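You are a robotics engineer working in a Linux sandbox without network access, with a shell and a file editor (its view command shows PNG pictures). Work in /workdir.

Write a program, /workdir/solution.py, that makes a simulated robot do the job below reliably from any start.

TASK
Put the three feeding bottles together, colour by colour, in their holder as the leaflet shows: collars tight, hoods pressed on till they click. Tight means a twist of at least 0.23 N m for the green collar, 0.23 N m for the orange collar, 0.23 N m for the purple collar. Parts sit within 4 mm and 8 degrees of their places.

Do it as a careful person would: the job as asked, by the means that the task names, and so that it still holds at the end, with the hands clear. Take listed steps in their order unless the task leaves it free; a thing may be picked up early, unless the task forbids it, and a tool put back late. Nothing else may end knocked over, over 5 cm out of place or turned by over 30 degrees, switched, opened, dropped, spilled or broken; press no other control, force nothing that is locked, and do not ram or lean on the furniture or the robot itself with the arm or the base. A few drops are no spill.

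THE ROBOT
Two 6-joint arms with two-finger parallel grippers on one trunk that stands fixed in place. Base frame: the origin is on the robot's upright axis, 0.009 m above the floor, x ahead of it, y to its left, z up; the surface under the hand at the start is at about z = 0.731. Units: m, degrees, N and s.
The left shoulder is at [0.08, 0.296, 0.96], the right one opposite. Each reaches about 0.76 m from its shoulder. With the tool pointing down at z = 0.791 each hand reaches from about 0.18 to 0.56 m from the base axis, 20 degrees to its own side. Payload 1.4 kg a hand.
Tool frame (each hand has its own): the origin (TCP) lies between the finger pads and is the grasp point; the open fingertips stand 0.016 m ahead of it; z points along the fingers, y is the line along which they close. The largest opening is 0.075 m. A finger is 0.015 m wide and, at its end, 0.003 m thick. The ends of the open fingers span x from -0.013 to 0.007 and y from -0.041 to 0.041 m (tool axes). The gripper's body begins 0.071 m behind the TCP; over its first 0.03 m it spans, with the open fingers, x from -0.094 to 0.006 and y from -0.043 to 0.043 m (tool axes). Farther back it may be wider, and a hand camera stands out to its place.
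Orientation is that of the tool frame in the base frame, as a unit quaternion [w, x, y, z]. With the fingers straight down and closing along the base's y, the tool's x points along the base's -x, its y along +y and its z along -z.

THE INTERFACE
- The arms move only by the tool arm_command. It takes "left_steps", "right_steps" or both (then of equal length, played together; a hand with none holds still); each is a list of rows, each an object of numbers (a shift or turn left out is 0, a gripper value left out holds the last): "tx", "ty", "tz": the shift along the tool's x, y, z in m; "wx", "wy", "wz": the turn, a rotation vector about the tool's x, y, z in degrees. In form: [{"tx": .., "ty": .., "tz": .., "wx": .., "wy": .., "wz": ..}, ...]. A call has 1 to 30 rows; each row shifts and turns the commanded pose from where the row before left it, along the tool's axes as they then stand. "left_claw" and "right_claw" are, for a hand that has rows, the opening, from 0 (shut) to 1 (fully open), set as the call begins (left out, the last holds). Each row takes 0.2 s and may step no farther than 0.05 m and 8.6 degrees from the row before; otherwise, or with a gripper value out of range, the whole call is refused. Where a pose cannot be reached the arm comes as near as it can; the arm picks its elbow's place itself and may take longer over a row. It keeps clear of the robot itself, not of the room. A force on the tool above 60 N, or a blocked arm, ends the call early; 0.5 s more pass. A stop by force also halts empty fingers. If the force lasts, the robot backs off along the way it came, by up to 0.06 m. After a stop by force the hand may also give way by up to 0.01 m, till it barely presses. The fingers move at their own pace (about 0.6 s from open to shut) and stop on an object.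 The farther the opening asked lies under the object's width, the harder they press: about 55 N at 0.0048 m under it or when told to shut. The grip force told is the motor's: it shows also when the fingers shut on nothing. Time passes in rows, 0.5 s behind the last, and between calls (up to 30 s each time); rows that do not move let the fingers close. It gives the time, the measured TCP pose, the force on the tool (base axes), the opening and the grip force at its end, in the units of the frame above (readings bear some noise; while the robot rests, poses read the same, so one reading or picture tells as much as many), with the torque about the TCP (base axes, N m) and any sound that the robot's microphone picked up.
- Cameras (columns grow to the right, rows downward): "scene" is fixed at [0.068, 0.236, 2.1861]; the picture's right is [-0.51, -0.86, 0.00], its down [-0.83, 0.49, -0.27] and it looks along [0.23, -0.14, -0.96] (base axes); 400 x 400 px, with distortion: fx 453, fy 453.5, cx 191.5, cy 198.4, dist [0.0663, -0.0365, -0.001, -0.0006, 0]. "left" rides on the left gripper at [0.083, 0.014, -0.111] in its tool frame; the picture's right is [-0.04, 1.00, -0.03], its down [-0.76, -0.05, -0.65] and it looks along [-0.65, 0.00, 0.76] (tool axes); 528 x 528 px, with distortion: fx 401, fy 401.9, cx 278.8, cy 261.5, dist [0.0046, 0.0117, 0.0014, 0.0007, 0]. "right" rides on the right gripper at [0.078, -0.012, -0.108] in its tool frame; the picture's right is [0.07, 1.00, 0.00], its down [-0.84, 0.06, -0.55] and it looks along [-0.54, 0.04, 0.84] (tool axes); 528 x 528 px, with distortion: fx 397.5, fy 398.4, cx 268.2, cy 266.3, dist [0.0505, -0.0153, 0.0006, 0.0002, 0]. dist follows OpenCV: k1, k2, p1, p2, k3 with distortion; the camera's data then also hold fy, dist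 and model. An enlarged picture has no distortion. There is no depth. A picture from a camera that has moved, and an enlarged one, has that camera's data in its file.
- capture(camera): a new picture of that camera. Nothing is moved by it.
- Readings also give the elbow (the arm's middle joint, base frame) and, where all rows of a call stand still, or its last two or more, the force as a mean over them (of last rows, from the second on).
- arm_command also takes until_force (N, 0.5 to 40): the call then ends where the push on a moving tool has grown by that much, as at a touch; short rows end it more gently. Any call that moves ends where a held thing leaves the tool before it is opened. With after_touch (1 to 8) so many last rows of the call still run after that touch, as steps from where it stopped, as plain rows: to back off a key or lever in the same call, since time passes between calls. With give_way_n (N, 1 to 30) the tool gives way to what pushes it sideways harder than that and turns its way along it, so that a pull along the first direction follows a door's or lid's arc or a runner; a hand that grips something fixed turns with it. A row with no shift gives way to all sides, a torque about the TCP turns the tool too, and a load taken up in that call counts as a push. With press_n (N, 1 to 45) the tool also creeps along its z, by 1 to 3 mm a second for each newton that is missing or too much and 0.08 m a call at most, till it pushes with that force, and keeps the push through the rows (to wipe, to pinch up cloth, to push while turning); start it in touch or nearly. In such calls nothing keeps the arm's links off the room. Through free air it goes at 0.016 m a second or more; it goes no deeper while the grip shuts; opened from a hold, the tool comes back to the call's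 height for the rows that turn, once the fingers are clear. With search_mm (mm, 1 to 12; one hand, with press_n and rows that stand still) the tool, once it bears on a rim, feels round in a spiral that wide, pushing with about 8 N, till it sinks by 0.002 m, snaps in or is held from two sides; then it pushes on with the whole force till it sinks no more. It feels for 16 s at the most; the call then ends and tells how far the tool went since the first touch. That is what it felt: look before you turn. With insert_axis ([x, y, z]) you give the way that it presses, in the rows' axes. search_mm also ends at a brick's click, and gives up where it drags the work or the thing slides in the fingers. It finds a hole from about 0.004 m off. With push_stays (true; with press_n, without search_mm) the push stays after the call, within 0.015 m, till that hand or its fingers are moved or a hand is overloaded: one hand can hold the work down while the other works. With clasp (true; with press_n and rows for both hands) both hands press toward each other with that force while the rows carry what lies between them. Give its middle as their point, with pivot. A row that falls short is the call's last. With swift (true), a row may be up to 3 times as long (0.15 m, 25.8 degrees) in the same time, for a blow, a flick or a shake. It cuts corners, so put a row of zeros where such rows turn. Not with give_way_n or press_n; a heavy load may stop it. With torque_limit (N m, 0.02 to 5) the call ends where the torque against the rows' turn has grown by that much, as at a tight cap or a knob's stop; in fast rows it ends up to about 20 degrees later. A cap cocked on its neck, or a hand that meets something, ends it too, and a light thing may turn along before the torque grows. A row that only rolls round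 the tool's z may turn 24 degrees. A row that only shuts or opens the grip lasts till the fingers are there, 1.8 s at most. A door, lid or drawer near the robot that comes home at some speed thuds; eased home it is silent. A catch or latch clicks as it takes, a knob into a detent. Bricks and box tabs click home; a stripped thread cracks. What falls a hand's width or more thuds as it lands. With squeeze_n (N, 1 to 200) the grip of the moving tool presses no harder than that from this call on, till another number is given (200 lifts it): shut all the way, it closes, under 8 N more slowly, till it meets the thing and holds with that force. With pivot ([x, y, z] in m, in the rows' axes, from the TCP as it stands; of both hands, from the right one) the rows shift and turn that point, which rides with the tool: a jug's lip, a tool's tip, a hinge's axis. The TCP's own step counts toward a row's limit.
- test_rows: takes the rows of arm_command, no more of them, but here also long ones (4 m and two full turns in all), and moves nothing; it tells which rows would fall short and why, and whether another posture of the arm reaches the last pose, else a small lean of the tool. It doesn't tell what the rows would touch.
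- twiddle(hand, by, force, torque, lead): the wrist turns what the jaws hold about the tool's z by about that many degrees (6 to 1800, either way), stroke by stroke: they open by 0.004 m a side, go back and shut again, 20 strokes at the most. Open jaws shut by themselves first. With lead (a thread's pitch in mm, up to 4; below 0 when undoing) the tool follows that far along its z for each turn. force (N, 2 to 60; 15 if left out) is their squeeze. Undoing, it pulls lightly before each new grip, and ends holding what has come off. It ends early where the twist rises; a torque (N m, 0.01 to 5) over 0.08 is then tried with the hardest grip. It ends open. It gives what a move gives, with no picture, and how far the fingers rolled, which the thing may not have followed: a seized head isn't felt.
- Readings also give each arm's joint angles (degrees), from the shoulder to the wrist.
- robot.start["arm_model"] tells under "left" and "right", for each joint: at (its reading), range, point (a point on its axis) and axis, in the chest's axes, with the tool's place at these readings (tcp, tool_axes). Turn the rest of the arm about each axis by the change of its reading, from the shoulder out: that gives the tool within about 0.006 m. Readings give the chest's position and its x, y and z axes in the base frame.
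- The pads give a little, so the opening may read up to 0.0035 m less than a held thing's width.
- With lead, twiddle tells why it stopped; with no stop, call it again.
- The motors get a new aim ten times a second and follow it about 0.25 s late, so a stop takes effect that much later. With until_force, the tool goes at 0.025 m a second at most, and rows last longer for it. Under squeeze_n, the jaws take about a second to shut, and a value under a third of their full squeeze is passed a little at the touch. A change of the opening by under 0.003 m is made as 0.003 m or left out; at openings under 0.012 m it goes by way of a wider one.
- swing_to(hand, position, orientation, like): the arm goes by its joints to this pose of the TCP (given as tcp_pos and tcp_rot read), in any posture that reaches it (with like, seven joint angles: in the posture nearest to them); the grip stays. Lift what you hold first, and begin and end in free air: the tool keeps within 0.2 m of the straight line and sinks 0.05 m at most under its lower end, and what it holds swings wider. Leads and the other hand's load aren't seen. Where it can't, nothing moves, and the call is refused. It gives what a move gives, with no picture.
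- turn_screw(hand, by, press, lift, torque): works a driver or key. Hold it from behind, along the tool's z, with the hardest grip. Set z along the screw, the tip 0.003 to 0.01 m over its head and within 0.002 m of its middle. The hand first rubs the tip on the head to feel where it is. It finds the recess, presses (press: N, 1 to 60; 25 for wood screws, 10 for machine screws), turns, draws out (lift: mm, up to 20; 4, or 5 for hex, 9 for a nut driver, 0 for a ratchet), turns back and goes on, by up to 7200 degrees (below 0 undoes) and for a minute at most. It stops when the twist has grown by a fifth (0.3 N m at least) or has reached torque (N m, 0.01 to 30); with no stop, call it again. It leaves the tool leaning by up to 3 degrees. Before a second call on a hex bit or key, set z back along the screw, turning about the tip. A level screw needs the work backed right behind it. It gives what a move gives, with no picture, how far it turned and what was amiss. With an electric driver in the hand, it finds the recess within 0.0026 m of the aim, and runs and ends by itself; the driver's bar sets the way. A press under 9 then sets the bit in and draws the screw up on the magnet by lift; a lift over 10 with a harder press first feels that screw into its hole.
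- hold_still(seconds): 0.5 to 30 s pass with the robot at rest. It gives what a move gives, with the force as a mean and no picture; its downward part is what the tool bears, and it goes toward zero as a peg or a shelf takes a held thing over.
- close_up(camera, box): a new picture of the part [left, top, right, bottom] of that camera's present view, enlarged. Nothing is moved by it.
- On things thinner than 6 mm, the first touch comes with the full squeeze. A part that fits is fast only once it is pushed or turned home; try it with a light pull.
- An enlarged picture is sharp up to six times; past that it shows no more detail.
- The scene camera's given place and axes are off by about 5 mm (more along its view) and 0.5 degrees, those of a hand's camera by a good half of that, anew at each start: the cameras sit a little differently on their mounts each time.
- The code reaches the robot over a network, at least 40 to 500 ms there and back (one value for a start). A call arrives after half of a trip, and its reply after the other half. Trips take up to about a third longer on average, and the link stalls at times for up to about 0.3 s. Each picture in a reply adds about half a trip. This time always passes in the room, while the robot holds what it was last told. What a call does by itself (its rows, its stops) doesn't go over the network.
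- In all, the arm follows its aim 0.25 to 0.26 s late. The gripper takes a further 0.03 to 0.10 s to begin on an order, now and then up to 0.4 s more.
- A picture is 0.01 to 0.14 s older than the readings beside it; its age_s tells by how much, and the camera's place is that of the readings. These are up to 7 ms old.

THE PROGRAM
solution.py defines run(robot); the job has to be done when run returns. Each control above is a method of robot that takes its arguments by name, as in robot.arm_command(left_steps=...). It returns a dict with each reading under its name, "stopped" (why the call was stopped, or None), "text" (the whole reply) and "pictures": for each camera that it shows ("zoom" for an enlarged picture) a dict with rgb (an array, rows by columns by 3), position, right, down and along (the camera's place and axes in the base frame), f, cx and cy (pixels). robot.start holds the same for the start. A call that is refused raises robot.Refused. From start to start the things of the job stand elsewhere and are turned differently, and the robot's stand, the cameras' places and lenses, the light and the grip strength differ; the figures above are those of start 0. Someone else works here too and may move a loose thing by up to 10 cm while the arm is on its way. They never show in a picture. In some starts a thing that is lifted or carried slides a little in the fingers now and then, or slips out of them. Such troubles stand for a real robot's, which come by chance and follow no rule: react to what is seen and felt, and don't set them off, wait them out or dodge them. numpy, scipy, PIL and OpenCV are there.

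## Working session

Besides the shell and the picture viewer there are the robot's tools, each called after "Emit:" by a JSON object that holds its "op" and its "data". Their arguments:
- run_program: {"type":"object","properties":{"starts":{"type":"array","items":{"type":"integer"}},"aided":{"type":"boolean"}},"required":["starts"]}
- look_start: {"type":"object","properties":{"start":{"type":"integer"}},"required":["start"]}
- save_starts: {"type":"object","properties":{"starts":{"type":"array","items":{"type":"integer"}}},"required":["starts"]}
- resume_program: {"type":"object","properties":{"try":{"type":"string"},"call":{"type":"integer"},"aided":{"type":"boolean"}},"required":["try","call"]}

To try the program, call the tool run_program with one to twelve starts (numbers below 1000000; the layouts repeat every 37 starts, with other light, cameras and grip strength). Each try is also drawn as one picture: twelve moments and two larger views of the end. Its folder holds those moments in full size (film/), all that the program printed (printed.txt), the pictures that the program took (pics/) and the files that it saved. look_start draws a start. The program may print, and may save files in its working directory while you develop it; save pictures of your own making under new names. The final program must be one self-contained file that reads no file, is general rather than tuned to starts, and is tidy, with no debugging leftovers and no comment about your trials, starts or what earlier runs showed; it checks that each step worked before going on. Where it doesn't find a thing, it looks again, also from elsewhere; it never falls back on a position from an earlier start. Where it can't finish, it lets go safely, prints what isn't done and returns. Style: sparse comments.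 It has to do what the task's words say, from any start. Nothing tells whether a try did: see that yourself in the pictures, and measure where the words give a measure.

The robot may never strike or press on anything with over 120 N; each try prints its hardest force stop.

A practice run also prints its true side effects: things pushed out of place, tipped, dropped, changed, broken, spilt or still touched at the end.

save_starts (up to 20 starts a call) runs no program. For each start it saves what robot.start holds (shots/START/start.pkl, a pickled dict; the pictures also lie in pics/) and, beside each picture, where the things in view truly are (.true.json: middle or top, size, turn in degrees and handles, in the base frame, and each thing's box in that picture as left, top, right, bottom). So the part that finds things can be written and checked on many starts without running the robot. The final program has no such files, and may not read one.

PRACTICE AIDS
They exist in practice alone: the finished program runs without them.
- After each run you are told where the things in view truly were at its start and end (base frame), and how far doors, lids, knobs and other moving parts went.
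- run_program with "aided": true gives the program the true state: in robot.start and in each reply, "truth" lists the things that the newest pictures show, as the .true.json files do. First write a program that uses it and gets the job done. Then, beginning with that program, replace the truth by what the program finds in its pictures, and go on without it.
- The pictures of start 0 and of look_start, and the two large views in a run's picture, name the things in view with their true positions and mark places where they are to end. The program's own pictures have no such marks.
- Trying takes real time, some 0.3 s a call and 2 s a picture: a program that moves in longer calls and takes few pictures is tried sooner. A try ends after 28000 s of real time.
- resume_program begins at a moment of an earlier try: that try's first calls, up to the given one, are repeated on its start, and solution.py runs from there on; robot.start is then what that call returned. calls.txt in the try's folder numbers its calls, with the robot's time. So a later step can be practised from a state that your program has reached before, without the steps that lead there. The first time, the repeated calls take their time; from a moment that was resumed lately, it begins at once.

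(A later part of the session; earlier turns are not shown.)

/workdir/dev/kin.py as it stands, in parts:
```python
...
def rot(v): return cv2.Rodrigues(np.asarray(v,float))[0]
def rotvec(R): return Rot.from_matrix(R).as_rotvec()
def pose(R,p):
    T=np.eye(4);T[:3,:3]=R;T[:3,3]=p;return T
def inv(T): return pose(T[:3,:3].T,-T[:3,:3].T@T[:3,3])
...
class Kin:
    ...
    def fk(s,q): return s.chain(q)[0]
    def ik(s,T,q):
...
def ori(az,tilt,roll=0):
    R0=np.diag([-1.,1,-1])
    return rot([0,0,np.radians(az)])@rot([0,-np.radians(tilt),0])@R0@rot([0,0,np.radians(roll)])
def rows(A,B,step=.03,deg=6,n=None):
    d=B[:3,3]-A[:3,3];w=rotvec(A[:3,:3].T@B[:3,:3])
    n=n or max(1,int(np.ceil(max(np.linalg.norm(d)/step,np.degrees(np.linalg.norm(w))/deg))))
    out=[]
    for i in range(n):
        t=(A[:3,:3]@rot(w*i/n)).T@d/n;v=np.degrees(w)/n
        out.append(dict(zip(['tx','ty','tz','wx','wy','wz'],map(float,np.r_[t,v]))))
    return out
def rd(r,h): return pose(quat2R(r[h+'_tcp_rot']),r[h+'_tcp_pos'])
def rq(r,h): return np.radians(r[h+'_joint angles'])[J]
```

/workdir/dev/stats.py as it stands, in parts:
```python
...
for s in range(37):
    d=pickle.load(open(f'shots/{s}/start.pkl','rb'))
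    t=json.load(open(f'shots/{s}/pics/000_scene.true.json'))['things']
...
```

```bash
cd /workdir; cat $(ls -d runs/* | tail -1)/printed.txt
```

```text
(10, 1.5, 0.5, 1) 6.4 [ -5.  -2. -13.] -> [-2.6  0.2 -4.4] [ 0.18  0.42  0.61 -0.32 -0.1  -0.14] None
(10, 1.5, 0.5, 1) 11.1 [1. 5. 9.] -> [-1.4  0.6 -2.2] [0.08 0.42 0.11 0.18 0.2  0.26] None
(10, 1.5, 0.5, 1) 15.7 [-10.   5.  -8.] -> [-2.1  2.2 -3.4] [-0.12  0.62  0.11  0.48  0.3  -0.04] None
(10, 1.5, 0.5, 1) 20.4 [-1.  1. -4.] -> [-1.   1.  -3.7] [ 0.08  0.92 -0.19  0.38  0.2   0.06] None
(10, 2, 0.6, 1) 25.1 [ -3.   6. -12.] -> [-2.3  0.4 -3.4] [ 0.18  0.22  0.51 -0.22  0.2   0.16] None
(10, 2, 0.6, 1) 29.7 [-3. -7. 10.] -> [-2.4  0.5 -2. ] [0.18 0.22 0.31 0.08 0.1  0.16] None
(10, 2, 0.6, 1) 34.5 [ 8. -1.  8.] -> [-0.1 -0.3 -3.7] [ 0.18  0.82 -0.09 -0.12  0.1   0.06] None
(10, 2, 0.6, 1) 39.2 [3. 5. 9.] -> [-0.9  1.  -2.3] [-0.02  0.42  0.11  0.08  0.1  -0.04] None
(10, 2.6, 0.8, 1) 43.8 [ -3.   1. -13.] -> [-0.5  0.6 -1.2] [-0.02  0.12  0.11 -0.02  0.1   0.06] None
(10, 2.6, 0.8, 1) 48.1 [ 1. -1. -3.] -> [-0.4  0.5 -1.7] [-0.02  0.22  0.11 -0.02  0.1   0.16] None
(10, 2.6, 0.8, 1) 52.8 [ -2.   2. -13.] -> [-1.4 -0.4 -2.6] [ 0.18  0.22  0.31 -0.22  0.1   0.26] None
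(10, 2.6, 0.8, 1) 57.4 [-12.  -1. -11.] -> [-1.5  0.4 -3. ] [ 0.08  0.12  0.61 -0.42  0.1  -0.04] None
(20, 1.5, 0.6, 1) 64.1 [-12.   3.   1.] -> [-2.   0.8 -1.8] [-0.02  0.12  0.41  0.08  0.1   0.26] None
(20, 1.5, 0.6, 1) 70.8 [-10.  -3.   3.] -> [-1.4 -0.1 -3.3] [ 0.18  0.52  0.21 -0.02  0.    0.06] None
(20, 1.5, 0.6, 1) 77.5 [ -5.   1. -15.] -> [-1.1 -0.6 -4.7] [ 0.28  0.62  0.31 -0.32  0.2   0.36] None
(20, 1.5, 0.6, 1) 84.2 [ 8.  3. -6.] -> [-0.8  0.6 -4.1] [ 0.08  0.62  0.31 -0.32  0.2   0.26] None
(20, 2.2, 0.6, 1) 90.9 [ 2. -2.  8.] -> [-0.9  0.7 -4.4] [-0.02  0.42  0.51 -0.42  0.1  -0.04] None
(20, 2.2, 0.6, 1) 97.2 [-6.  4.  3.] -> [-1.1 -0.8 -2.4] [ 0.28  0.32  0.21 -0.12  0.1   0.16] None
(20, 2.2, 0.6, 1) 104.1 [-2.  1. -2.] -> [-0.1 -0.3 -3.4] [ 0.08  0.42  0.31 -0.42  0.1   0.16] None
(20, 2.2, 0.6, 1) 110.7 [ -4.   2. -17.] -> [-0.6  0.  -3.6] [ 0.08  0.42  0.31 -0.32  0.1   0.26] None
(12, 1.5, 0.5, 2) 118.2 [-2.  1. -2.] -> [-0.4 -0.3 -2.4] [ 0.08  0.22  0.41 -0.42  0.    0.26] None
(12, 1.5, 0.5, 2) 125.3 [ -3.  -0. -15.] -> [-1.5 -0.1 -3.9] [ 0.08  0.42  0.41 -0.22  0.    0.46] None
(12, 1.5, 0.5, 2) 132.7 [-9. -1.  1.] -> [-1.8  0.2 -4.2] [ 0.08  0.42  0.51 -0.32  0.    0.26] None
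(12, 1.5, 0.5, 2) 139.8 [-7.  3.  1.] -> [ 0.5 -0.3 -2.9] [ 0.08  0.52  0.11 -0.32  0.1   0.16] None
(10, 1.5, 0.5, 1) 147.9 [ 2. 10. 12.] -> [-0.9  7.7  7.1] [-0.52 -2.74  3.66 -1.67 -0.1   0.55] None
(10, 1.5, 0.5, 1) 152.3 [-1.  8. 13.] -> [ 1.3  3.9 15.5] [-0.42 -4.04  5.06 -3.47 -0.2   0.65] None
(10, 1.5, 0.5, 1) 156.6 [-1. -1. 14.] -> [ 1.1  6.2 16.6] [-0.52 -4.84  6.16 -3.77 -0.2   0.55] None
(10, 1.5, 0.5, 1) 161.2 [-4. 13.  4.] -> [ 0.7  3.4 16.7] [-0.32 -2.74  2.26 -1.87 -0.1   0.85] None
(10, 2, 0.6, 1) 165.9 [ 3. 12. 10.] -> [-1.4  6.1  3.2] [-0.42 -4.04  7.26 -4.07 -0.2   0.55] None
(10, 2, 0.6, 1) 170.6 [-7.  2. -8.] -> [ 1.4  2.3 22.9] [-0.32 -4.74  5.16 -3.77 -0.1   0.65] None
(10, 2, 0.6, 1) 175.8 [-1.  3. 14.] -> [ 1.2  3.5 12.9] [-0.32 -2.04  1.56 -1.57 -0.1   0.45] None
(10, 2, 0.6, 1) 180.6 [ 5.  9. 10.] -> [ 3.6  2.5 18.3] [-0.42 -2.84  2.26 -2.57 -0.1   0.55] None
(10, 2.6, 0.8, 1) 185.0 [ 1.  6. 14.] -> [ 2.5  4.5 21.1] [-0.52 -4.94  5.76 -3.97 -0.1   0.55] None
(10, 2.6, 0.8, 1) 189.4 [ -0.  11. -12.] -> [ 2.3  2.1 21.4] [-0.32 -4.24  4.46 -3.67 -0.    0.65] None
(10, 2.6, 0.8, 1) 193.7 [-11.  11. -15.] -> [ 4.1  4.  17.8] [-0.62 -3.14  2.96 -2.87 -0.3   0.25] None
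(10, 2.6, 0.8, 1) 198.4 [  0.   8. -13.] -> [-1.   4.2 16.9] [-0.22 -5.74  8.06 -4.77 -0.    0.65] None
(20, 1.5, 0.6, 1) 205.2 [-9.  4. 11.] -> [-2.6  5.3 15.9] [-0.22 -5.64  7.96 -4.27 -0.1   0.75] None
(20, 1.5, 0.6, 1) 211.8 [-8.  1. 17.] -> [ 1.7  3.6 16.8] [-0.42 -3.74  4.36 -3.27 -0.2   0.45] None
(20, 1.5, 0.6, 1) 218.5 [ 6. 12. 14.] -> [ 4.5  3.2 19. ] [-0.52 -3.04  2.66 -2.77 -0.    0.45] None
(20, 1.5, 0.6, 1) 225.2 [ 2. 15.  2.] -> [ 2.9  5.1 19.3] [-0.62 -4.74  5.76 -3.97 -0.1   0.45] None
(20, 2.2, 0.6, 1) 231.9 [-1.  6. 17.] -> [ 1.8  2.7 19.7] [-0.32 -4.54  5.36 -3.97  0.1   0.65] None
(20, 2.2, 0.6, 1) 238.8 [ 5.  6. 15.] -> [ 0.9  4.6 15.8] [-0.32 -4.44  5.66 -3.67  0.1   0.55] None
(20, 2.2, 0.6, 1) 245.0 [ 8.  6. 13.] -> [ 0.8  5.  12.6] [-0.42 -5.74  9.06 -5.67 -0.1   0.15] None
(20, 2.2, 0.6, 1) 251.3 [-8.  3. 18.] -> [ 2.1  2.4 20.8] [-0.22 -5.34  6.86 -4.97  0.1   0.45] None
(12, 1.5, 0.5, 2) 258.9 [-6.  2.  9.] -> [ 1.2  5.1 14.7] [-0.42 -4.34  5.66 -3.67 -0.    0.45] None
(12, 1.5, 0.5, 2) 266.5 [ 3. 14. 13.] -> [ 0.2  4.2 14.8] [-0.32 -5.34  7.86 -4.97 -0.    0.65] None
(12, 1.5, 0.5, 2) 273.9 [-6. -3.  7.] -> [ 1.   4.6 16. ] [-0.32 -5.34  7.56 -4.87  0.1   0.45] None
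(12, 1.5, 0.5, 2) 281.4 [10. 10. 24.] -> [ 2.   3.3 16.2] [-0.32 -4.34  5.66 -4.17  0.1   0.55] None
                                                                                                                                                                                                                                                                                                                                                                                                                                                                                                                                                                                                                                                                                                                                                                                                                                                                                                                                                                                                                                                                                                                                                                                                                                                                                                                                                                                                                                                                                                                                                                                                                                                                                                                                                                                                                                                                                                                                                                                                                                                                                
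```

```bash
cd /workdir; cat >> dev/kin.py <<'E'
def path_rows(Ts):
    out=[]
    for A,B in zip(Ts,Ts[1:]): out+=rows(A,B,n=1)
    return out
def camT(p): return pose(Rot.from_matrix(np.array([p['right'],p['down'],p['along']]).T).as_matrix(),p['position'])
def proj(p,X,T=None):
    T=camT(p) if T is None else T
    x=(np.atleast_2d(X)-T[:3,3])@T[:3,:3];u=x[:,0]/x[:,2];v=x[:,1]/x[:,2]
    if 'dist' in p:
        k1,k2,p1,p2,k3=p['dist'];r=u*u+v*v;g=1+k1*r+k2*r*r+k3*r**3
        u,v=u*g+2*p1*u*v+p2*(r+2*u*u),v*g+p1*(r+2*v*v)+2*p2*u*v
    return np.c_[p['f']*u+p['cx'],p.get('fy',p['f'])*v+p['cy']]
E
cat > dev/e3.py <<'E'
def run(robot):
    rng=np.random.default_rng(1);log=[robot.start];r=robot.start
    tr={x['name']:x for x in r['truth']}
    sc=r['pictures']['scene']
    if sc['position'][2]<1.4:
      for n in ['green feeding bottle','silicone nipple','orange collar','orange hood','bottle holder']:
        c=proj(sc,tr[n]['centre'])[0];w=45 if 'bottle' in n else 33
        z=robot.close_up(camera='scene',box=[c[0]-w,c[1]-w,c[0]+w,c[1]+w]);log.append(('scene',n,r,z))
    for h in ['left','right']:
        K=Kin(robot.start,h);C=C0=rd(robot.start,h);q=q0=rq(robot.start,h)
        X=inv(C)@camT(robot.start['pictures'][h]);base=K.pt[0]
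        names=['bottle holder','green feeding bottle','bottle holder','silicone nipple'] if h=='left' else ['bottle holder','green hood','bottle holder','orange collar']
        def go(qn):
            nonlocal C,q,r
            n=int(np.ceil(np.abs(qn-q).sum()/np.radians(8)))+1
            Ts=[C]+[K.fk(q+(qn-q)*(i+1)/n) for i in range(n)]
            R=path_rows(Ts)+[{}]*2
            for i in range(0,len(R),30): r=robot.arm_command(**{h+'_steps':R[i:i+30]},swift=True)
            C=Ts[-1];q=qn
        for n in names:
            c=np.array(tr[n]['centre'])
            for k in range(6):
                for t in range(500):
                    az=np.degrees(np.arctan2(*(c-base)[1::-1]))+rng.uniform(-40,40)
                    R=ori(az,rng.uniform(-25,35),rng.uniform(-1,1)*(100 if k%2 else 15))
                    Rc=R@X[:3,:3];d=rng.uniform(.2,.36);v=np.array([0,-.25,1]);v/=np.linalg.norm(v)
                    T=pose(Rc,c-Rc@v*d)@inv(X)
                    if T[2,3]<.9 or np.linalg.norm((T[:3,3]-base)[:2])>np.linalg.norm((c-base)[:2])+.0: continue
                    qn,e=K.ik(T,q0)
                    if e<1e-4 and qn[2]>np.radians(45) and (np.minimum(qn-K.lim[:,0],K.lim[:,1]-qn)>.06).all():break
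                else: continue
                go(qn);z=robot.capture(camera=h);log.append((h,n,r,z))
                if k==0:
                    u=proj(z['pictures'][h],c)[0];w=110
                    try: z=robot.close_up(camera=h,box=[u[0]-w,max(0,u[1]-w),u[0]+w,u[1]+w]);log.append((h,n,r,z))
                    except robot.Refused as e: print(e)
        go(q0)
    pickle.dump(log,open('log.pkl','wb'))
E
cat dev/kin.py dev/e3.py > solution.py
```

```text
(no output)
```

Emit:
{"op": "run_program", "data": {"starts": [7,12,3], "aided": true}}

```text
start 7: the program ran to its end; ended at 261 s after 115 calls; force stops 0; side effects: none; picture: runs/007_start7/film.png
truly, at the start (base frame, m): bottle holder middle [0.452, -0.059, 0.763], turned -98.0 degrees; green feeding bottle middle [0.539, 0.27, 0.801], turned 75.0 degrees; silicone nipple middle [0.385, 0.312, 0.773], turned 25.0 degrees; orange feeding bottle middle [0.518, 0.15, 0.801], turned -167.0 degrees; silicone nipple middle [0.383, 0.253, 0.773], turned -53.0 degrees; purple feeding bottle middle [0.499, 0.224, 0.801], turned -34.0 degrees; silicone nipple middle [0.365, 0.194, 0.773], turned 93.0 degrees; green collar middle [0.305, -0.397, 0.763], turned 100.0 degrees; green hood middle [0.413, -0.443, 0.775], turned 98.0 degrees; orange collar middle [0.343, -0.333, 0.763], turned -178.0 degrees; orange hood middle [0.43, -0.297, 0.775], turned -37.0 degrees; purple collar middle [0.323, -0.28, 0.763], turned -113.0 degrees; purple hood middle [0.421, -0.36, 0.775], turned -74.0 degrees; collar tray middle [0.378, -0.358, 0.756], turned -99.0 degrees; bottle tray middle [0.457, 0.238, 0.756], turned -98.0 degrees
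truly, at the end (base frame, m): bottle holder middle [0.452, -0.059, 0.763], turned -98.0 degrees; green feeding bottle middle [0.539, 0.27, 0.801], turned 75.0 degrees; silicone nipple middle [0.385, 0.312, 0.773], turned 25.0 degrees; orange feeding bottle middle [0.518, 0.15, 0.801], turned -167.0 degrees; silicone nipple middle [0.383, 0.253, 0.773], turned -53.0 degrees; purple feeding bottle middle [0.499, 0.224, 0.801], turned -34.0 degrees; silicone nipple middle [0.365, 0.194, 0.773], turned 93.0 degrees; green collar middle [0.305, -0.397, 0.763], turned 100.0 degrees; green hood middle [0.413, -0.443, 0.775], turned 98.0 degrees; orange collar middle [0.343, -0.333, 0.763], turned -178.0 degrees; orange hood middle [0.43, -0.297, 0.775], turned -37.0 degrees; purple collar middle [0.323, -0.28, 0.763], turned -113.0 degrees; purple hood middle [0.421, -0.36, 0.775], turned -74.0 degrees; collar tray middle [0.378, -0.358, 0.756], turned -99.0 degrees; bottle tray middle [0.457, 0.238, 0.756], turned -98.0 degrees; bottle set leaflet middle [0.715, -0.094, 0.882], turned -100.0 degrees

start 12: the program ran to its end; ended at 202 s after 115 calls; force stops 0; side effects: none; picture: runs/007_start12/film.png
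truly, at the start (base frame, m): bottle holder middle [0.424, 0.044, 0.758], turned -78.0 degrees; green feeding bottle middle [0.379, 0.325, 0.799], turned -20.0 degrees; silicone nipple middle [0.251, 0.362, 0.768], turned -174.0 degrees; orange feeding bottle middle [0.425, 0.27, 0.799], turned -177.0 degrees; silicone nipple middle [0.277, 0.304, 0.768], turned -50.0 degrees; purple feeding bottle middle [0.411, 0.402, 0.799], turned 100.0 degrees; silicone nipple middle [0.293, 0.244, 0.768], turned 34.0 degrees; green collar middle [0.372, -0.281, 0.756], turned 0.0 degrees; green hood middle [0.513, -0.268, 0.77], turned -101.0 degrees; orange collar middle [0.413, -0.357, 0.756], turned -156.0 degrees; orange hood middle [0.484, -0.21, 0.77], turned 122.0 degrees; purple collar middle [0.391, -0.19, 0.756], turned 71.0 degrees; purple hood middle [0.525, -0.347, 0.77], turned 175.0 degrees; bottle tray middle [0.343, 0.328, 0.748], turned -81.0 degrees; collar tray middle [0.451, -0.28, 0.748], turned -85.0 degrees
truly, at the end (base frame, m): bottle holder middle [0.424, 0.044, 0.758], turned -78.0 degrees; green feeding bottle middle [0.379, 0.325, 0.799], turned -20.0 degrees; silicone nipple middle [0.251, 0.362, 0.768], turned -174.0 degrees; orange feeding bottle middle [0.425, 0.27, 0.799], turned -177.0 degrees; silicone nipple middle [0.277, 0.304, 0.768], turned -50.0 degrees; purple feeding bottle middle [0.411, 0.402, 0.799], turned 100.0 degrees; silicone nipple middle [0.293, 0.244, 0.768], turned 34.0 degrees; green collar middle [0.372, -0.281, 0.756], turned 0.0 degrees; green hood middle [0.513, -0.268, 0.77], turned -101.0 degrees; orange collar middle [0.413, -0.357, 0.756], turned -156.0 degrees; orange hood middle [0.484, -0.21, 0.77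], turned 122.0 degrees; purple collar middle [0.391, -0.19, 0.756], turned 71.0 degrees; purple hood middle [0.525, -0.347, 0.77], turned 175.0 degrees; collar tray middle [0.451, -0.28, 0.748], turned -85.0 degrees; bottle tray middle [0.343, 0.328, 0.748], turned -81.0 degrees; bottle set leaflet middle [0.695, 0.065, 0.875], turned -84.0 degrees
-350.9508896764978 is not a number from 0 to 528
-98769345303.9864 is not a number from 0 to 528

start 3: the program ran to its end; ended at 219 s after 107 calls; force stops 0; side effects: none; picture: runs/007_start3/film.png
truly, at the start (base frame, m): bottle holder middle [0.552, -0.021, 0.764], turned -86.0 degrees; green feeding bottle middle [0.644, 0.342, 0.805], turned -16.0 degrees; silicone nipple middle [0.456, 0.353, 0.774], turned -21.0 degrees; orange feeding bottle middle [0.643, 0.192, 0.805], turned -78.0 degrees; silicone nipple middle [0.46, 0.279, 0.774], turned 86.0 degrees; purple feeding bottle middle [0.554, 0.294, 0.805], turned -142.0 degrees; silicone nipple middle [0.461, 0.194, 0.774], turned -17.0 degrees; green collar middle [0.442, -0.327, 0.762], turned -133.0 degrees; green hood middle [0.576, -0.247, 0.776], turned 66.0 degrees; orange collar middle [0.411, -0.394, 0.762], turned 117.0 degrees; orange hood middle [0.551, -0.342, 0.776], turned -106.0 degrees; purple collar middle [0.438, -0.233, 0.762], turned 7.0 degrees; purple hood middle [0.566, -0.411, 0.776], turned 127.0 degrees; collar tray middle [0.503, -0.332, 0.754], turned -100.0 degrees; bottle tray middle [0.551, 0.286, 0.754], turned -93.0 degrees
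truly, at the end (base frame, m): bottle holder middle [0.552, -0.021, 0.764], turned -86.0 degrees; green feeding bottle middle [0.644, 0.342, 0.805], turned -16.0 degrees; silicone nipple middle [0.456, 0.353, 0.774], turned -21.0 degrees; orange feeding bottle middle [0.643, 0.192, 0.805], turned -78.0 degrees; silicone nipple middle [0.46, 0.279, 0.774], turned 86.0 degrees; purple feeding bottle middle [0.554, 0.294, 0.805], turned -142.0 degrees; silicone nipple middle [0.461, 0.194, 0.774], turned -17.0 degrees; green collar middle [0.442, -0.327, 0.762], turned -133.0 degrees; green hood middle [0.576, -0.247, 0.776], turned 66.0 degrees; orange collar middle [0.411, -0.394, 0.762], turned 117.0 degrees; orange hood middle [0.551, -0.342, 0.776], turned -106.0 degrees; purple collar middle [0.438, -0.233, 0.762], turned 7.0 degrees; purple hood middle [0.566, -0.411, 0.776], turned 127.0 degrees; collar tray middle [0.503, -0.332, 0.754], turned -100.0 degrees; bottle tray middle [0.551, 0.286, 0.754], turned -93.0 degrees
```

```bash
cd /workdir; ls runs; ls -la --time-style=full-iso runs/*/log.pkl
```

```text
002_start1
004_start5
005_start5
006_start5
007_start12
007_start3
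007_start7
-rw-r--r-- 1 agent agent 50103386 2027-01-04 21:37:04.693037890 +0000 runs/007_start12/log.pkl
-rw-r--r-- 1 agent agent 49362507 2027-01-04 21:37:27.801038864 +0000 runs/007_start3/log.pkl
-rw-r--r-- 1 agent agent 51775868 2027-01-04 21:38:13.993040813 +0000 runs/007_start7/log.pkl
```

```bash
cd /workdir; df -h . | tail -1; python3 -c "
import pickle,numpy as np,cv2
from PIL import Image
L=pickle.load(open('runs/007_start7/log.pkl','rb'))
z=[e[3]['pictures']['zoom']['rgb'] for e in L[1:] if 'zoom' in e[3]['pictures']]
print([a.shape for a in z])
z=[cv2.resize(a,(400,400),interpolation=cv2.INTER_AREA) for a in z]
z=z[:7]+z[8:13]
Image.fromarray(np.vstack([np.hstack(z[4*i:4*i+4]) for i in range(3)])).save('tmp/a.png')
a=np.array(Image.open('runs/007_start7/pics/001_zoom.png'));print((a==L[1][3]['pictures']['zoom']['rgb']).all())
"; ls runs/007_start7/pics | head -30
```

```text
/dev/vda        252G  1.7G   80G   3% /
[(400, 400, 3), (400, 400, 3), (400, 400, 3), (400, 400, 3), (400, 400, 3), (528, 528, 3), (528, 528, 3), (528, 528, 3), (528, 528, 3), (528, 528, 3), (528, 528, 3), (528, 528, 3), (528, 528, 3)]
True
000_left.json
000_left.png
000_right.json
000_right.png
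000_scene.json
000_scene.png
001_zoom.json
001_zoom.png
002_zoom.json
002_zoom.png
003_zoom.json
003_zoom.png
004_zoom.json
004_zoom.png
005_zoom.json
005_zoom.png
008_left.json
008_left.png
009_zoom.json
009_zoom.png
012_left.json
012_left.png
014_left.json
014_left.png
017_left.json
017_left.png
020_left.json
020_left.png
022_left.json
022_left.png
```

View /workdir/tmp/a.png

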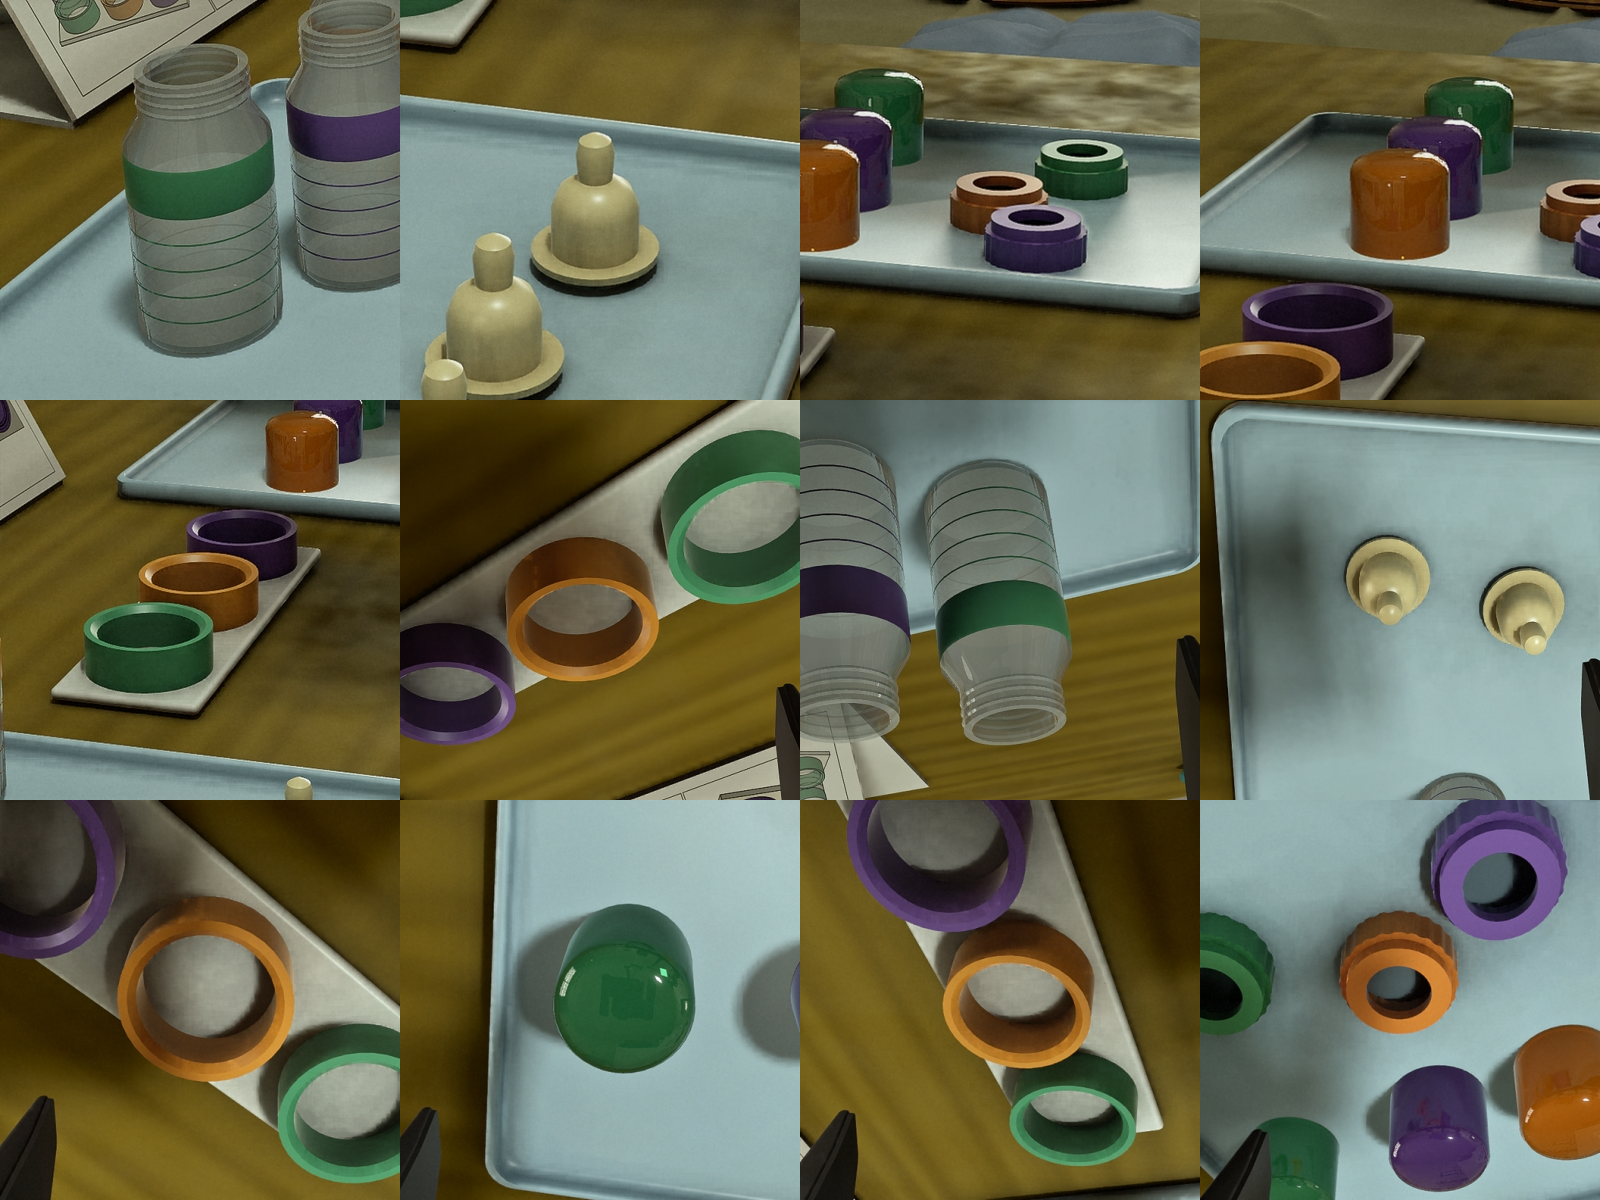

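```bash
cd /workdir; cat > dev/col.py <<'E'
import sys;sys.path.insert(0,'dev')
from kin import *
import json
from PIL import Image
def chroma(rgb):
    L=np.log(rgb.astype(np.float32)+12);return np.dstack([L[...,0]-L[...,1],L[...,2]-L[...,1]])
can=np.full((900,900,3),255,np.uint8)
def put(c,col,m=0):
    p=(int(450+c[0]*350),int(330-c[1]*350))
    cv2.drawMarker(can,p,col,m,6,1)
cv2.line(can,(450,0),(450,900),(200,200,200));cv2.line(can,(0,330),(900,330),(200,200,200))
for v in (-1.5,-1,-.5,.5,1):
    cv2.line(can,(int(450+v*350),0),(int(450+v*350),900),(235,235,235));cv2.line(can,(0,int(330-v*350)),(900,int(330-v*350)),(235,235,235))
for s in range(37):
    d=pickle.load(open(f'shots/{s}/start.pkl','rb'))
    for cam in ['scene','left','right']:
        p=d['pictures'][cam];C=chroma(cv2.GaussianBlur(p['rgb'],(0,0),.7))
        t=json.load(open(f'shots/{s}/pics/000_{cam}.true.json'))['things']
        for x in t:
            l,tp,r,b=x['box'];c=C[tp:b+1,l:r+1].reshape(-1,2)
            if min(r-l,b-tp)<10: continue
            n=x['name']
            if n.endswith(('collar','hood','nipple')):
                k=n.split()[0];v={'green':(-1,-.4),'orange':(.6,-1),'purple':(.4,.8),'silicone':(.3,-1)}[k]
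                sc=c@v;o=np.argsort(sc);m=c[o[int(len(o)*.6):int(len(o)*.85)]].mean(0)
                put(m,{'green':(0,150,0),'orange':(255,120,0),'purple':(150,0,200),'silicone':(200,200,0)}[k],0 if n.endswith('collar') else 1)
            if n.endswith('tray') and cam=='scene': put(np.median(c,0),(0,150,255),3)
            if n=='bottle holder' and cam=='scene':
                u=proj(p,np.array(x['centre'])+[[-.08,k,-.015] for k in np.linspace(-.1,.1,21)]).astype(int).clip(0,399)
                cc=C[u[:,1],u[:,0]];cc=cc[np.argsort(cc@[1,-1])][14]
                put(cc,(0,0,0),4)
Image.fromarray(can).save('tmp/a.png')
E
python3 dev/col.py; python3 -c "import matplotlib" 
```

```text
Traceback (most recent call last):
  File "/workdir/dev/col.py", line 20, in <module>
    l,tp,r,b=x['box'];c=C[tp:b+1,l:r+1].reshape(-1,2)
             ~^^^^^^^
KeyError: 'box'
Traceback (most recent call last):
  File "<string>", line 1, in <module>
    import matplotlib
ModuleNotFoundError: No module named 'matplotlib'
```

View /workdir/tmp/a.png

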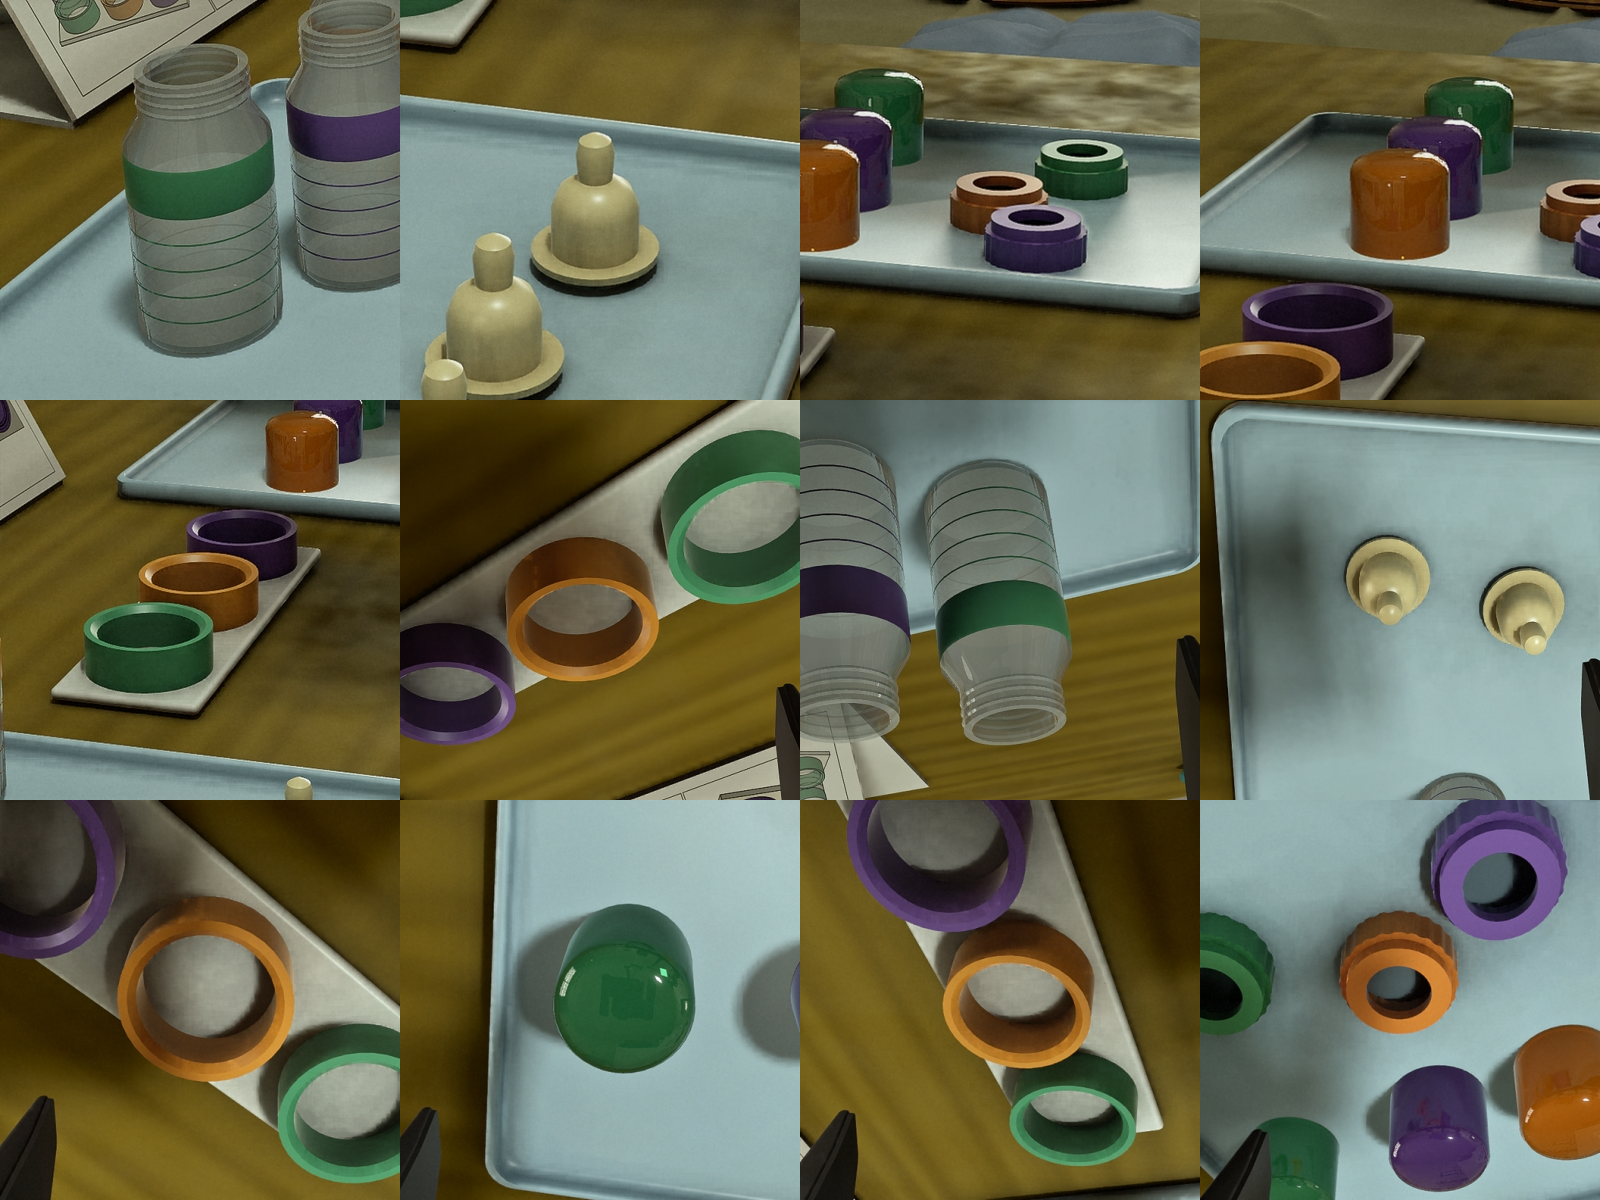

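```bash
cd /workdir; sed -i "s/            l,tp,r,b=x\['box'\]/            if 'box' not in x: continue\n            l,tp,r,b=x['box']/" dev/col.py; rm tmp/a.png; python3 dev/col.py
```

```text
/workdir/dev/col.py:26: RuntimeWarning: Mean of empty slice.
  sc=c@v;o=np.argsort(sc);m=c[o[int(len(o)*.6):int(len(o)*.85)]].mean(0)
numpy/_core/_methods.py:136: RuntimeWarning: invalid value encountered in divide
  ret = um.true_divide(
Traceback (most recent call last):
  File "/workdir/dev/col.py", line 27, in <module>
    put(m,{'green':(0,150,0),'orange':(255,120,0),'purple':(150,0,200),'silicone':(200,200,0)}[k],0 if n.endswith('collar') else 1)
    ~~~^^^^^^^^^^^^^^^^^^^^^^^^^^^^^^^^^^^^^^^^^^^^^^^^^^^^^^^^^^^^^^^^^^^^^^^^^^^^^^^^^^^^^^^^^^^^^^^^^^^^^^^^^^^^^^^^^^^^^^^^^^^^
  File "/workdir/dev/col.py", line 9, in put
    p=(int(450+c[0]*350),int(330-c[1]*350))
       ~~~^^^^^^^^^^^^^^
ValueError: cannot convert float NaN to integer
```

View /workdir/tmp/a.png

```text
The path /workdir/tmp/a.png does not exist. Please provide a valid path.
```

```bash
cd /workdir; sed -i "s/if min(r-l,b-tp)<10: continue/if min(r-l,b-tp)<10 or len(c)<50: continue/" dev/col.py; python3 dev/col.py
```

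```text
(no output)
```

View /workdir/tmp/a.png

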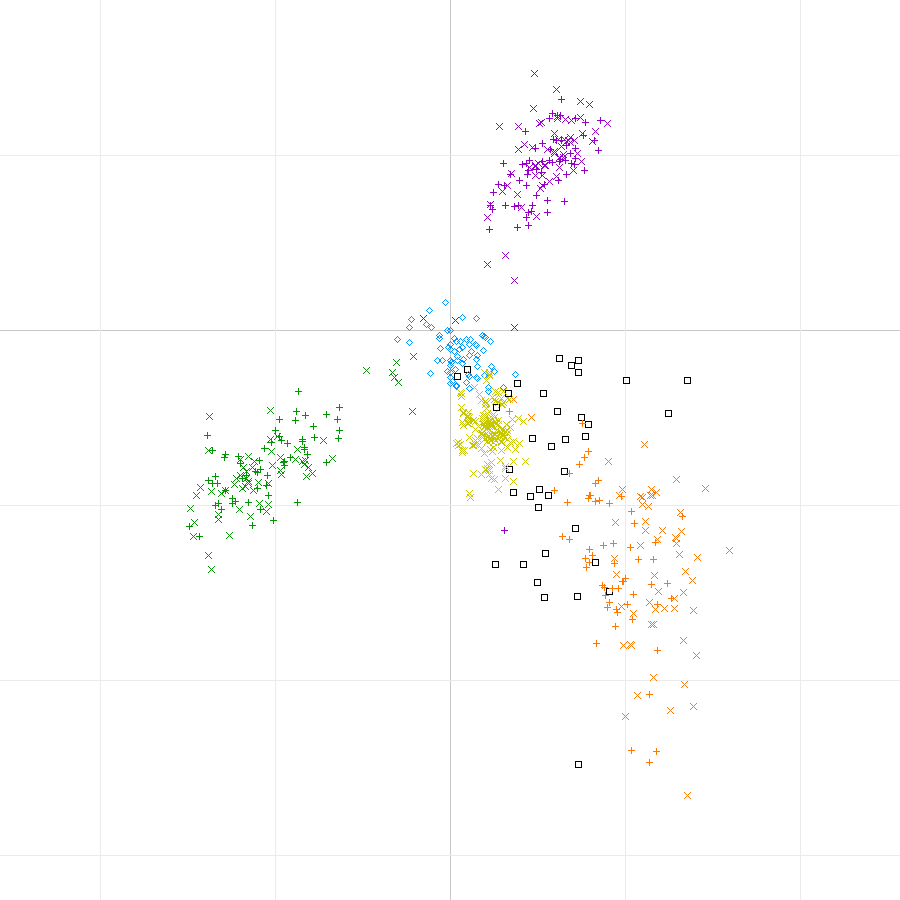

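```bash
cd /workdir; cat > dev/vis0.py <<'E'
from kin import *
from scipy.ndimage import gaussian_filter1d, uniform_filter1d
KEY={'green':(-1,0.05),'orange':(.9,-.45),'purple':(.3,.95),'cream':(.9,-1.3)}
def unit(v): return v/np.linalg.norm(v,axis=-1,keepdims=True)
class Shape:
    def __init__(s,pts,painted=None,marks=()):
        s.p=np.array(pts,float)/1000;d=np.diff(s.p,axis=0);s.len=np.linalg.norm(d,axis=1);s.d=unit(d);s.n=s.d[:,::-1]*[1,-1]
        s.paint=np.ones(len(d),bool) if painted is None else np.isin(np.arange(len(d)),painted)
        s.marks=marks
        s.solid=cv2.fillPoly(np.zeros((600,200),np.uint8),[np.int32(np.round(s.p*5000+[0,10]))],1)
    def inside(s,X):
        return s.solid[np.clip(X[...,2]*5000+10.5,0,599).astype(int),np.clip(np.hypot(X[...,0],X[...,1])*5000+.5,0,199).astype(int)]>0
    def outline(s,C,step=.002):
        rho=np.hypot(*C[:2]);p0=np.arctan2(C[1],C[0]);out=[]
        k=s.n[:,1]*(C[2]-s.p[:-1,1])-s.n[:,0]*s.p[:-1,0]
        for i in range(len(s.n)):
            if abs(k[i])<abs(s.n[i,0])*rho and s.n[i,0]>0:
                m=max(1,int(s.len[i]/step))
                for sg in (1,-1):
                    out+=[(i+(j+.5)/m,sg*np.arccos(-k[i]/s.n[i,0]/rho),*s.n[i],*s.d[i],0,s.paint[i],0) for j in range(m)]
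            if i==0 or s.p[i,0]<1e-4: continue
            convex=s.n[i]@s.d[i-1]>.01
            for a in np.linspace(0,2*np.pi,max(12,int(6.28*s.p[i,0]/step)),endpoint=False):
                f=s.n[i-1:i+1,0]*rho*np.cos(a)+k[i-1:i+1]>0
                if f[0]!=f[1] and convex: out.append((i,a,*unit(s.n[i-1]+s.n[i]),0,0,1,s.paint[i-f[0]],0))
                elif f.all() and s.paint[i-1]!=s.paint[i]: out.append((i,a,*s.n[i],0,0,1,1,1 if s.paint[i-1] else -1))
                elif f.all() and i in s.marks: out.append((i,a,*unit(s.n[i-1]+s.n[i]),0,0,1,0,0))
        o=np.array(out,float);a=o[:,1]+p0;er=np.c_[np.cos(a),np.sin(a),0*a];ez=np.array([0,0,1.])
        ii=np.arange(len(s.p))
        X=er*np.interp(o[:,0],ii,s.p[:,0])[:,None]+ez*np.interp(o[:,0],ii,s.p[:,1])[:,None]
        N=er*o[:,2:3]+ez*o[:,3:4];T=er*o[:,4:5]+ez*o[:,5:6]+np.cross(ez,er)*o[:,6:7]
        D=unit(C-X);M=unit(np.cross(D,T));M*=np.sign((M*np.where(o[:,8:9]!=0,ez*o[:,8:9],N)).sum(1))[:,None]
        t=np.arange(.001,.08,.001)[:,None,None]
        vis=~s.inside(X+.0005*N+t*D).any(0)
        back=s.inside(X+.0012*M-t*D).any(0)&(o[:,8]==0)
        return X[vis],M[vis],((o[:,7]>0)&~back)[vis],np.c_[o[:,0],a][vis]
def project(p,x):
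    u=x[...,0]/x[...,2];v=x[...,1]/x[...,2]
    if 'dist' in p:
        k1,k2,p1,p2,k3=p['dist'];r=np.minimum(u*u+v*v,1.3);g=1+k1*r+k2*r*r+k3*r**3
        u,v=u*g+2*p1*u*v+p2*(r+2*u*u),v*g+p1*(r+2*v*v)+2*p2*u*v
    return np.stack([p['f']*u+p['cx'],p.get('fy',p['f'])*v+p['cy']],-1)
def rays(p,u):
    K=np.array([[p['f'],0,p['cx']],[0,p.get('fy',p['f']),p['cy']],[0,0,1]])
    x=cv2.undistortPoints(np.reshape(u,(-1,1,2)).astype(float),K,np.array(p.get('dist',np.zeros(5)),float))[:,0]
    return unit(np.c_[x,np.ones(len(x))])
def keyed(rgb,col):
    L=np.log(rgb+12);v=KEY[col];return L@np.float32([v[0],-v[0]-v[1],v[1]])
def edges(p,img,shape,col,T,reach):
    X,M,paint,idx=shape.outline(inv(T)[:3,3])
    x=X@T[:3,:3].T+T[:3,3];m=M@T[:3,:3].T;u=project(p,x);tg=unit(np.cross(m,x))
    t=unit(project(p,x+1e-4*tg)-u);n=t[:,::-1]*[1,-1];n*=np.sign(((project(p,x+1e-4*m)-u)*n).sum(1))[:,None]
    k=np.arange(-reach-4,reach+4.1,.5)
    P=u[:,None]+k[None,:,None]*n[:,None]
    S=sum(cv2.remap(img,np.float32(P+j*t[:,None]),None,cv2.INTER_LINEAR,borderMode=cv2.BORDER_REPLICATE) for j in(-1,0,1))/3
    G=np.linalg.norm(gaussian_filter1d(S,1.5,axis=1,order=1),axis=2)*2
    K=uniform_filter1d(keyed(S,col),3,axis=1)
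    dK=np.roll(K,4,1)-np.roll(K,-4,1)
    W=G/(G+5)*np.where(paint[:,None],np.clip(dK/.2,0,1),1)
    peak=(G>=np.roll(G,1,1))&(G>np.roll(G,-1,1))&(np.abs(k)<=reach)
    j=np.argmax(W*peak*np.exp(-.5*(k/reach)**2),1).clip(1,len(k)-2);i=np.arange(len(j))
    a,b,c=G[i,j-1],G[i,j],G[i,j+1];off=k[j]+.25*(c-a)/np.maximum(2*b-a-c,1e-3)
    w=(W*peak)[i,j];off=np.where(w>0,off,0);e=u+off[:,None]*n
    ok=((e>3)&(e<img.shape[0]-4)).all(1)&(x[:,2]>.02)
    N=unit(np.cross(rays(p,e),tg));N*=np.sign((N*m).sum(1))[:,None]
    return dict(X=X[ok],N=N[ok],w=w[ok],e=e[ok],u=u[ok],idx=idx[ok],paint=paint[ok],off=off[ok])
def fit(p,img,shape,col,T,tilt=.03,reaches=(8,5,3,2)):
    R0=T[:3,:3].copy();T=T.copy()
    for reach in reaches:
        E=edges(p,img,shape,col,T,reach)
        if (E['w']>.2).sum()<15: return None,None
        for it in range(4):
            x=E['X']@T[:3,:3].T;d=np.linalg.norm(x+T[:3,3],axis=1)/p['f']
            r=(E['N']*(x+T[:3,3])).sum(1)/d
            Jm=np.c_[E['N'],np.cross(x,E['N'])]/d[:,None]
            w=E['w']**2/(1+(r/(.25*reach))**2)**2
            H=Jm.T@(Jm*w[:,None])+np.diag([1e2]*3+[tilt**-2]*3);g=Jm.T@(w*r)
            g[3:]+=rotvec(T[:3,:3]@R0.T)/tilt**2
            a=T[:3,2];H[3:,3:]+=1e8*np.outer(a,a)
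            dx=-np.linalg.solve(H,g);T=pose(rot(dx[3:])@T[:3,:3],T[:3,3]+dx[:3])
    E['r']=r;E['good']=(np.abs(r)<1)&(E['w']>.2)
    return T,E
def arc(r0,z0,a,b,n=5): return [(r0+a*np.cos(t),z0+b*np.sin(t)) for t in np.linspace(0,np.pi/2,n)]
P0=dict(b0=55,b1=70,bs=74,bn=85,bnr=19,bni=15.5,bc=2,bR=25.2,
 nf0=2.5,nf1=5,nfr=18.5,nd=12.5,ndz=19,nd2=12.3,nt=5,ntz=29,nh=41.3,nt2=5.2,
 cr=24.3,cz=14,cb=21,ch=20,ci=13,cw=3, hr=24.8,hz=36,ha=9,hh=45.4,hr2=24.8, ro=31,rh=22,ri=25.5,rc=28,rcz=2.5,pitch=76)
def shapes(P):
    g=type('G',(),P)
    return dict(
    bottle=([(0,0),(25-g.bc,0),(25,g.bc),(25,g.b0),(25,g.b1),(25,g.bs),(g.bnr,g.bn),(g.bnr,100),(g.bni,100),(g.bni,85),(0,85)],[3],[8]),
    nipple=([(0,g.nf0),(g.nfr,g.nf0),(g.nfr,g.nf1),(g.nd,g.nf1)]+arc(g.nt-.5,g.ndz,g.nd2-g.nt+.5,g.ntz-g.ndz)+[(g.nt2,35),(g.nt2-1,g.nh-1),(0,g.nh)],None,[]),
    collar=([(20,0),(g.cr,0),(g.cr,g.cz),(g.cb,g.cz),(g.cb,g.ch),(g.ci,g.ch),(g.ci,g.ch-g.cw),(20,g.ch-g.cw)],None,[4,5]),
    hood=([(0,0),(g.hr,0)]+arc(g.hr2-g.ha,g.hz,g.ha,g.hh-g.hz)+[(0,g.hh)],None,[]),
    ring=([(28,0),(g.ro,0),(g.ro,g.rh),(g.rc,g.rh),(g.ri,g.rh-g.rcz),(g.ri,0),(28,0)],None,[2,4]))
def draw(im,E,k=1):
    for e,u,g in zip(E['e'],E['u'],E['good']):
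        cv2.circle(im,tuple(np.int32(np.round((u+.5)*k-.5))),1,(255,255,255) if g else (255,0,0),-1)
E
cat > dev/t1.py <<'E'
import sys;sys.path.insert(0,'dev')
from vis0 import *
from PIL import Image
L=pickle.load(open('runs/007_start7/log.pkl','rb'));s=223/232
tr={x['name']:x for x in L[0]['truth']}
import os
P=pickle.load(open('tmp/P.pkl','rb')) if os.path.exists('tmp/P.pkl') else P0
SH={k:Shape(*v) for k,v in shapes(P).items()}
ims=[]
for h,n,r,z in L[1:6]:
    p=z['pictures']['zoom'];x=tr[n];c=np.r_[x['centre'][:2],x['foot_top_z'][0]]
    kind=n.split()[-1];col=n.split()[0]
    if kind=='holder':kind='ring';col='orange';c[2]+=.008
    if kind=='nipple':col='cream'
    T=inv(camT(p))@pose(np.eye(3),c);T[:3,3]/=s
    b=[t for t in z['truth'] if t['centre']==x['centre']][0]['box']
    X=SH[kind].outline(inv(T)[:3,3])[0];u=project(p,X@T[:3,:3].T+T[:3,3])
    if kind!='ring': d=(np.array(b[:2])+b[2:]-u.min(0)-u.max(0))/2
    else: d=d*33/45
    T[:2,3]+=d*T[2,3]/p['f']
    T2,E=fit(p,np.float32(p['rgb']),SH[kind],col,T,.003,(14,8,5,3,2))
    print(n,T[:3,3],T2[:3,3],E['good'].mean())
    im=cv2.resize(p['rgb'],None,fx=3,fy=3,interpolation=cv2.INTER_CUBIC);draw(im,E,3)
    m=E['u'].min(0)/2+E['u'].max(0)/2;w=np.ptp(E['u'],axis=0).max()*1.15*3
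    ims.append(cv2.resize(cv2.getRectSubPix(im,(int(w),int(w)),tuple(m*3)),(450,450),interpolation=cv2.INTER_AREA))
Image.fromarray(np.vstack([np.hstack(ims[:3]),np.hstack(ims[3:]+[0*ims[0]])])).save('tmp/a.png')
E
rm -f tmp/a.png; python3 dev/t1.py
```

```text
Traceback (most recent call last):
  File "/workdir/dev/t1.py", line 16, in <module>
    b=[t for t in z['truth'] if t['centre']==x['centre']][0]['box']
      ~~~~~~~~~~~~~~~~~~~~~~~~~~~~~~~~~~~~~~~~~~~~~~~~~~~~~~^^^^^^^
KeyError: 'box'
```

View /workdir/tmp/a.png

```text
The path /workdir/tmp/a.png does not exist. Please provide a valid path.
```

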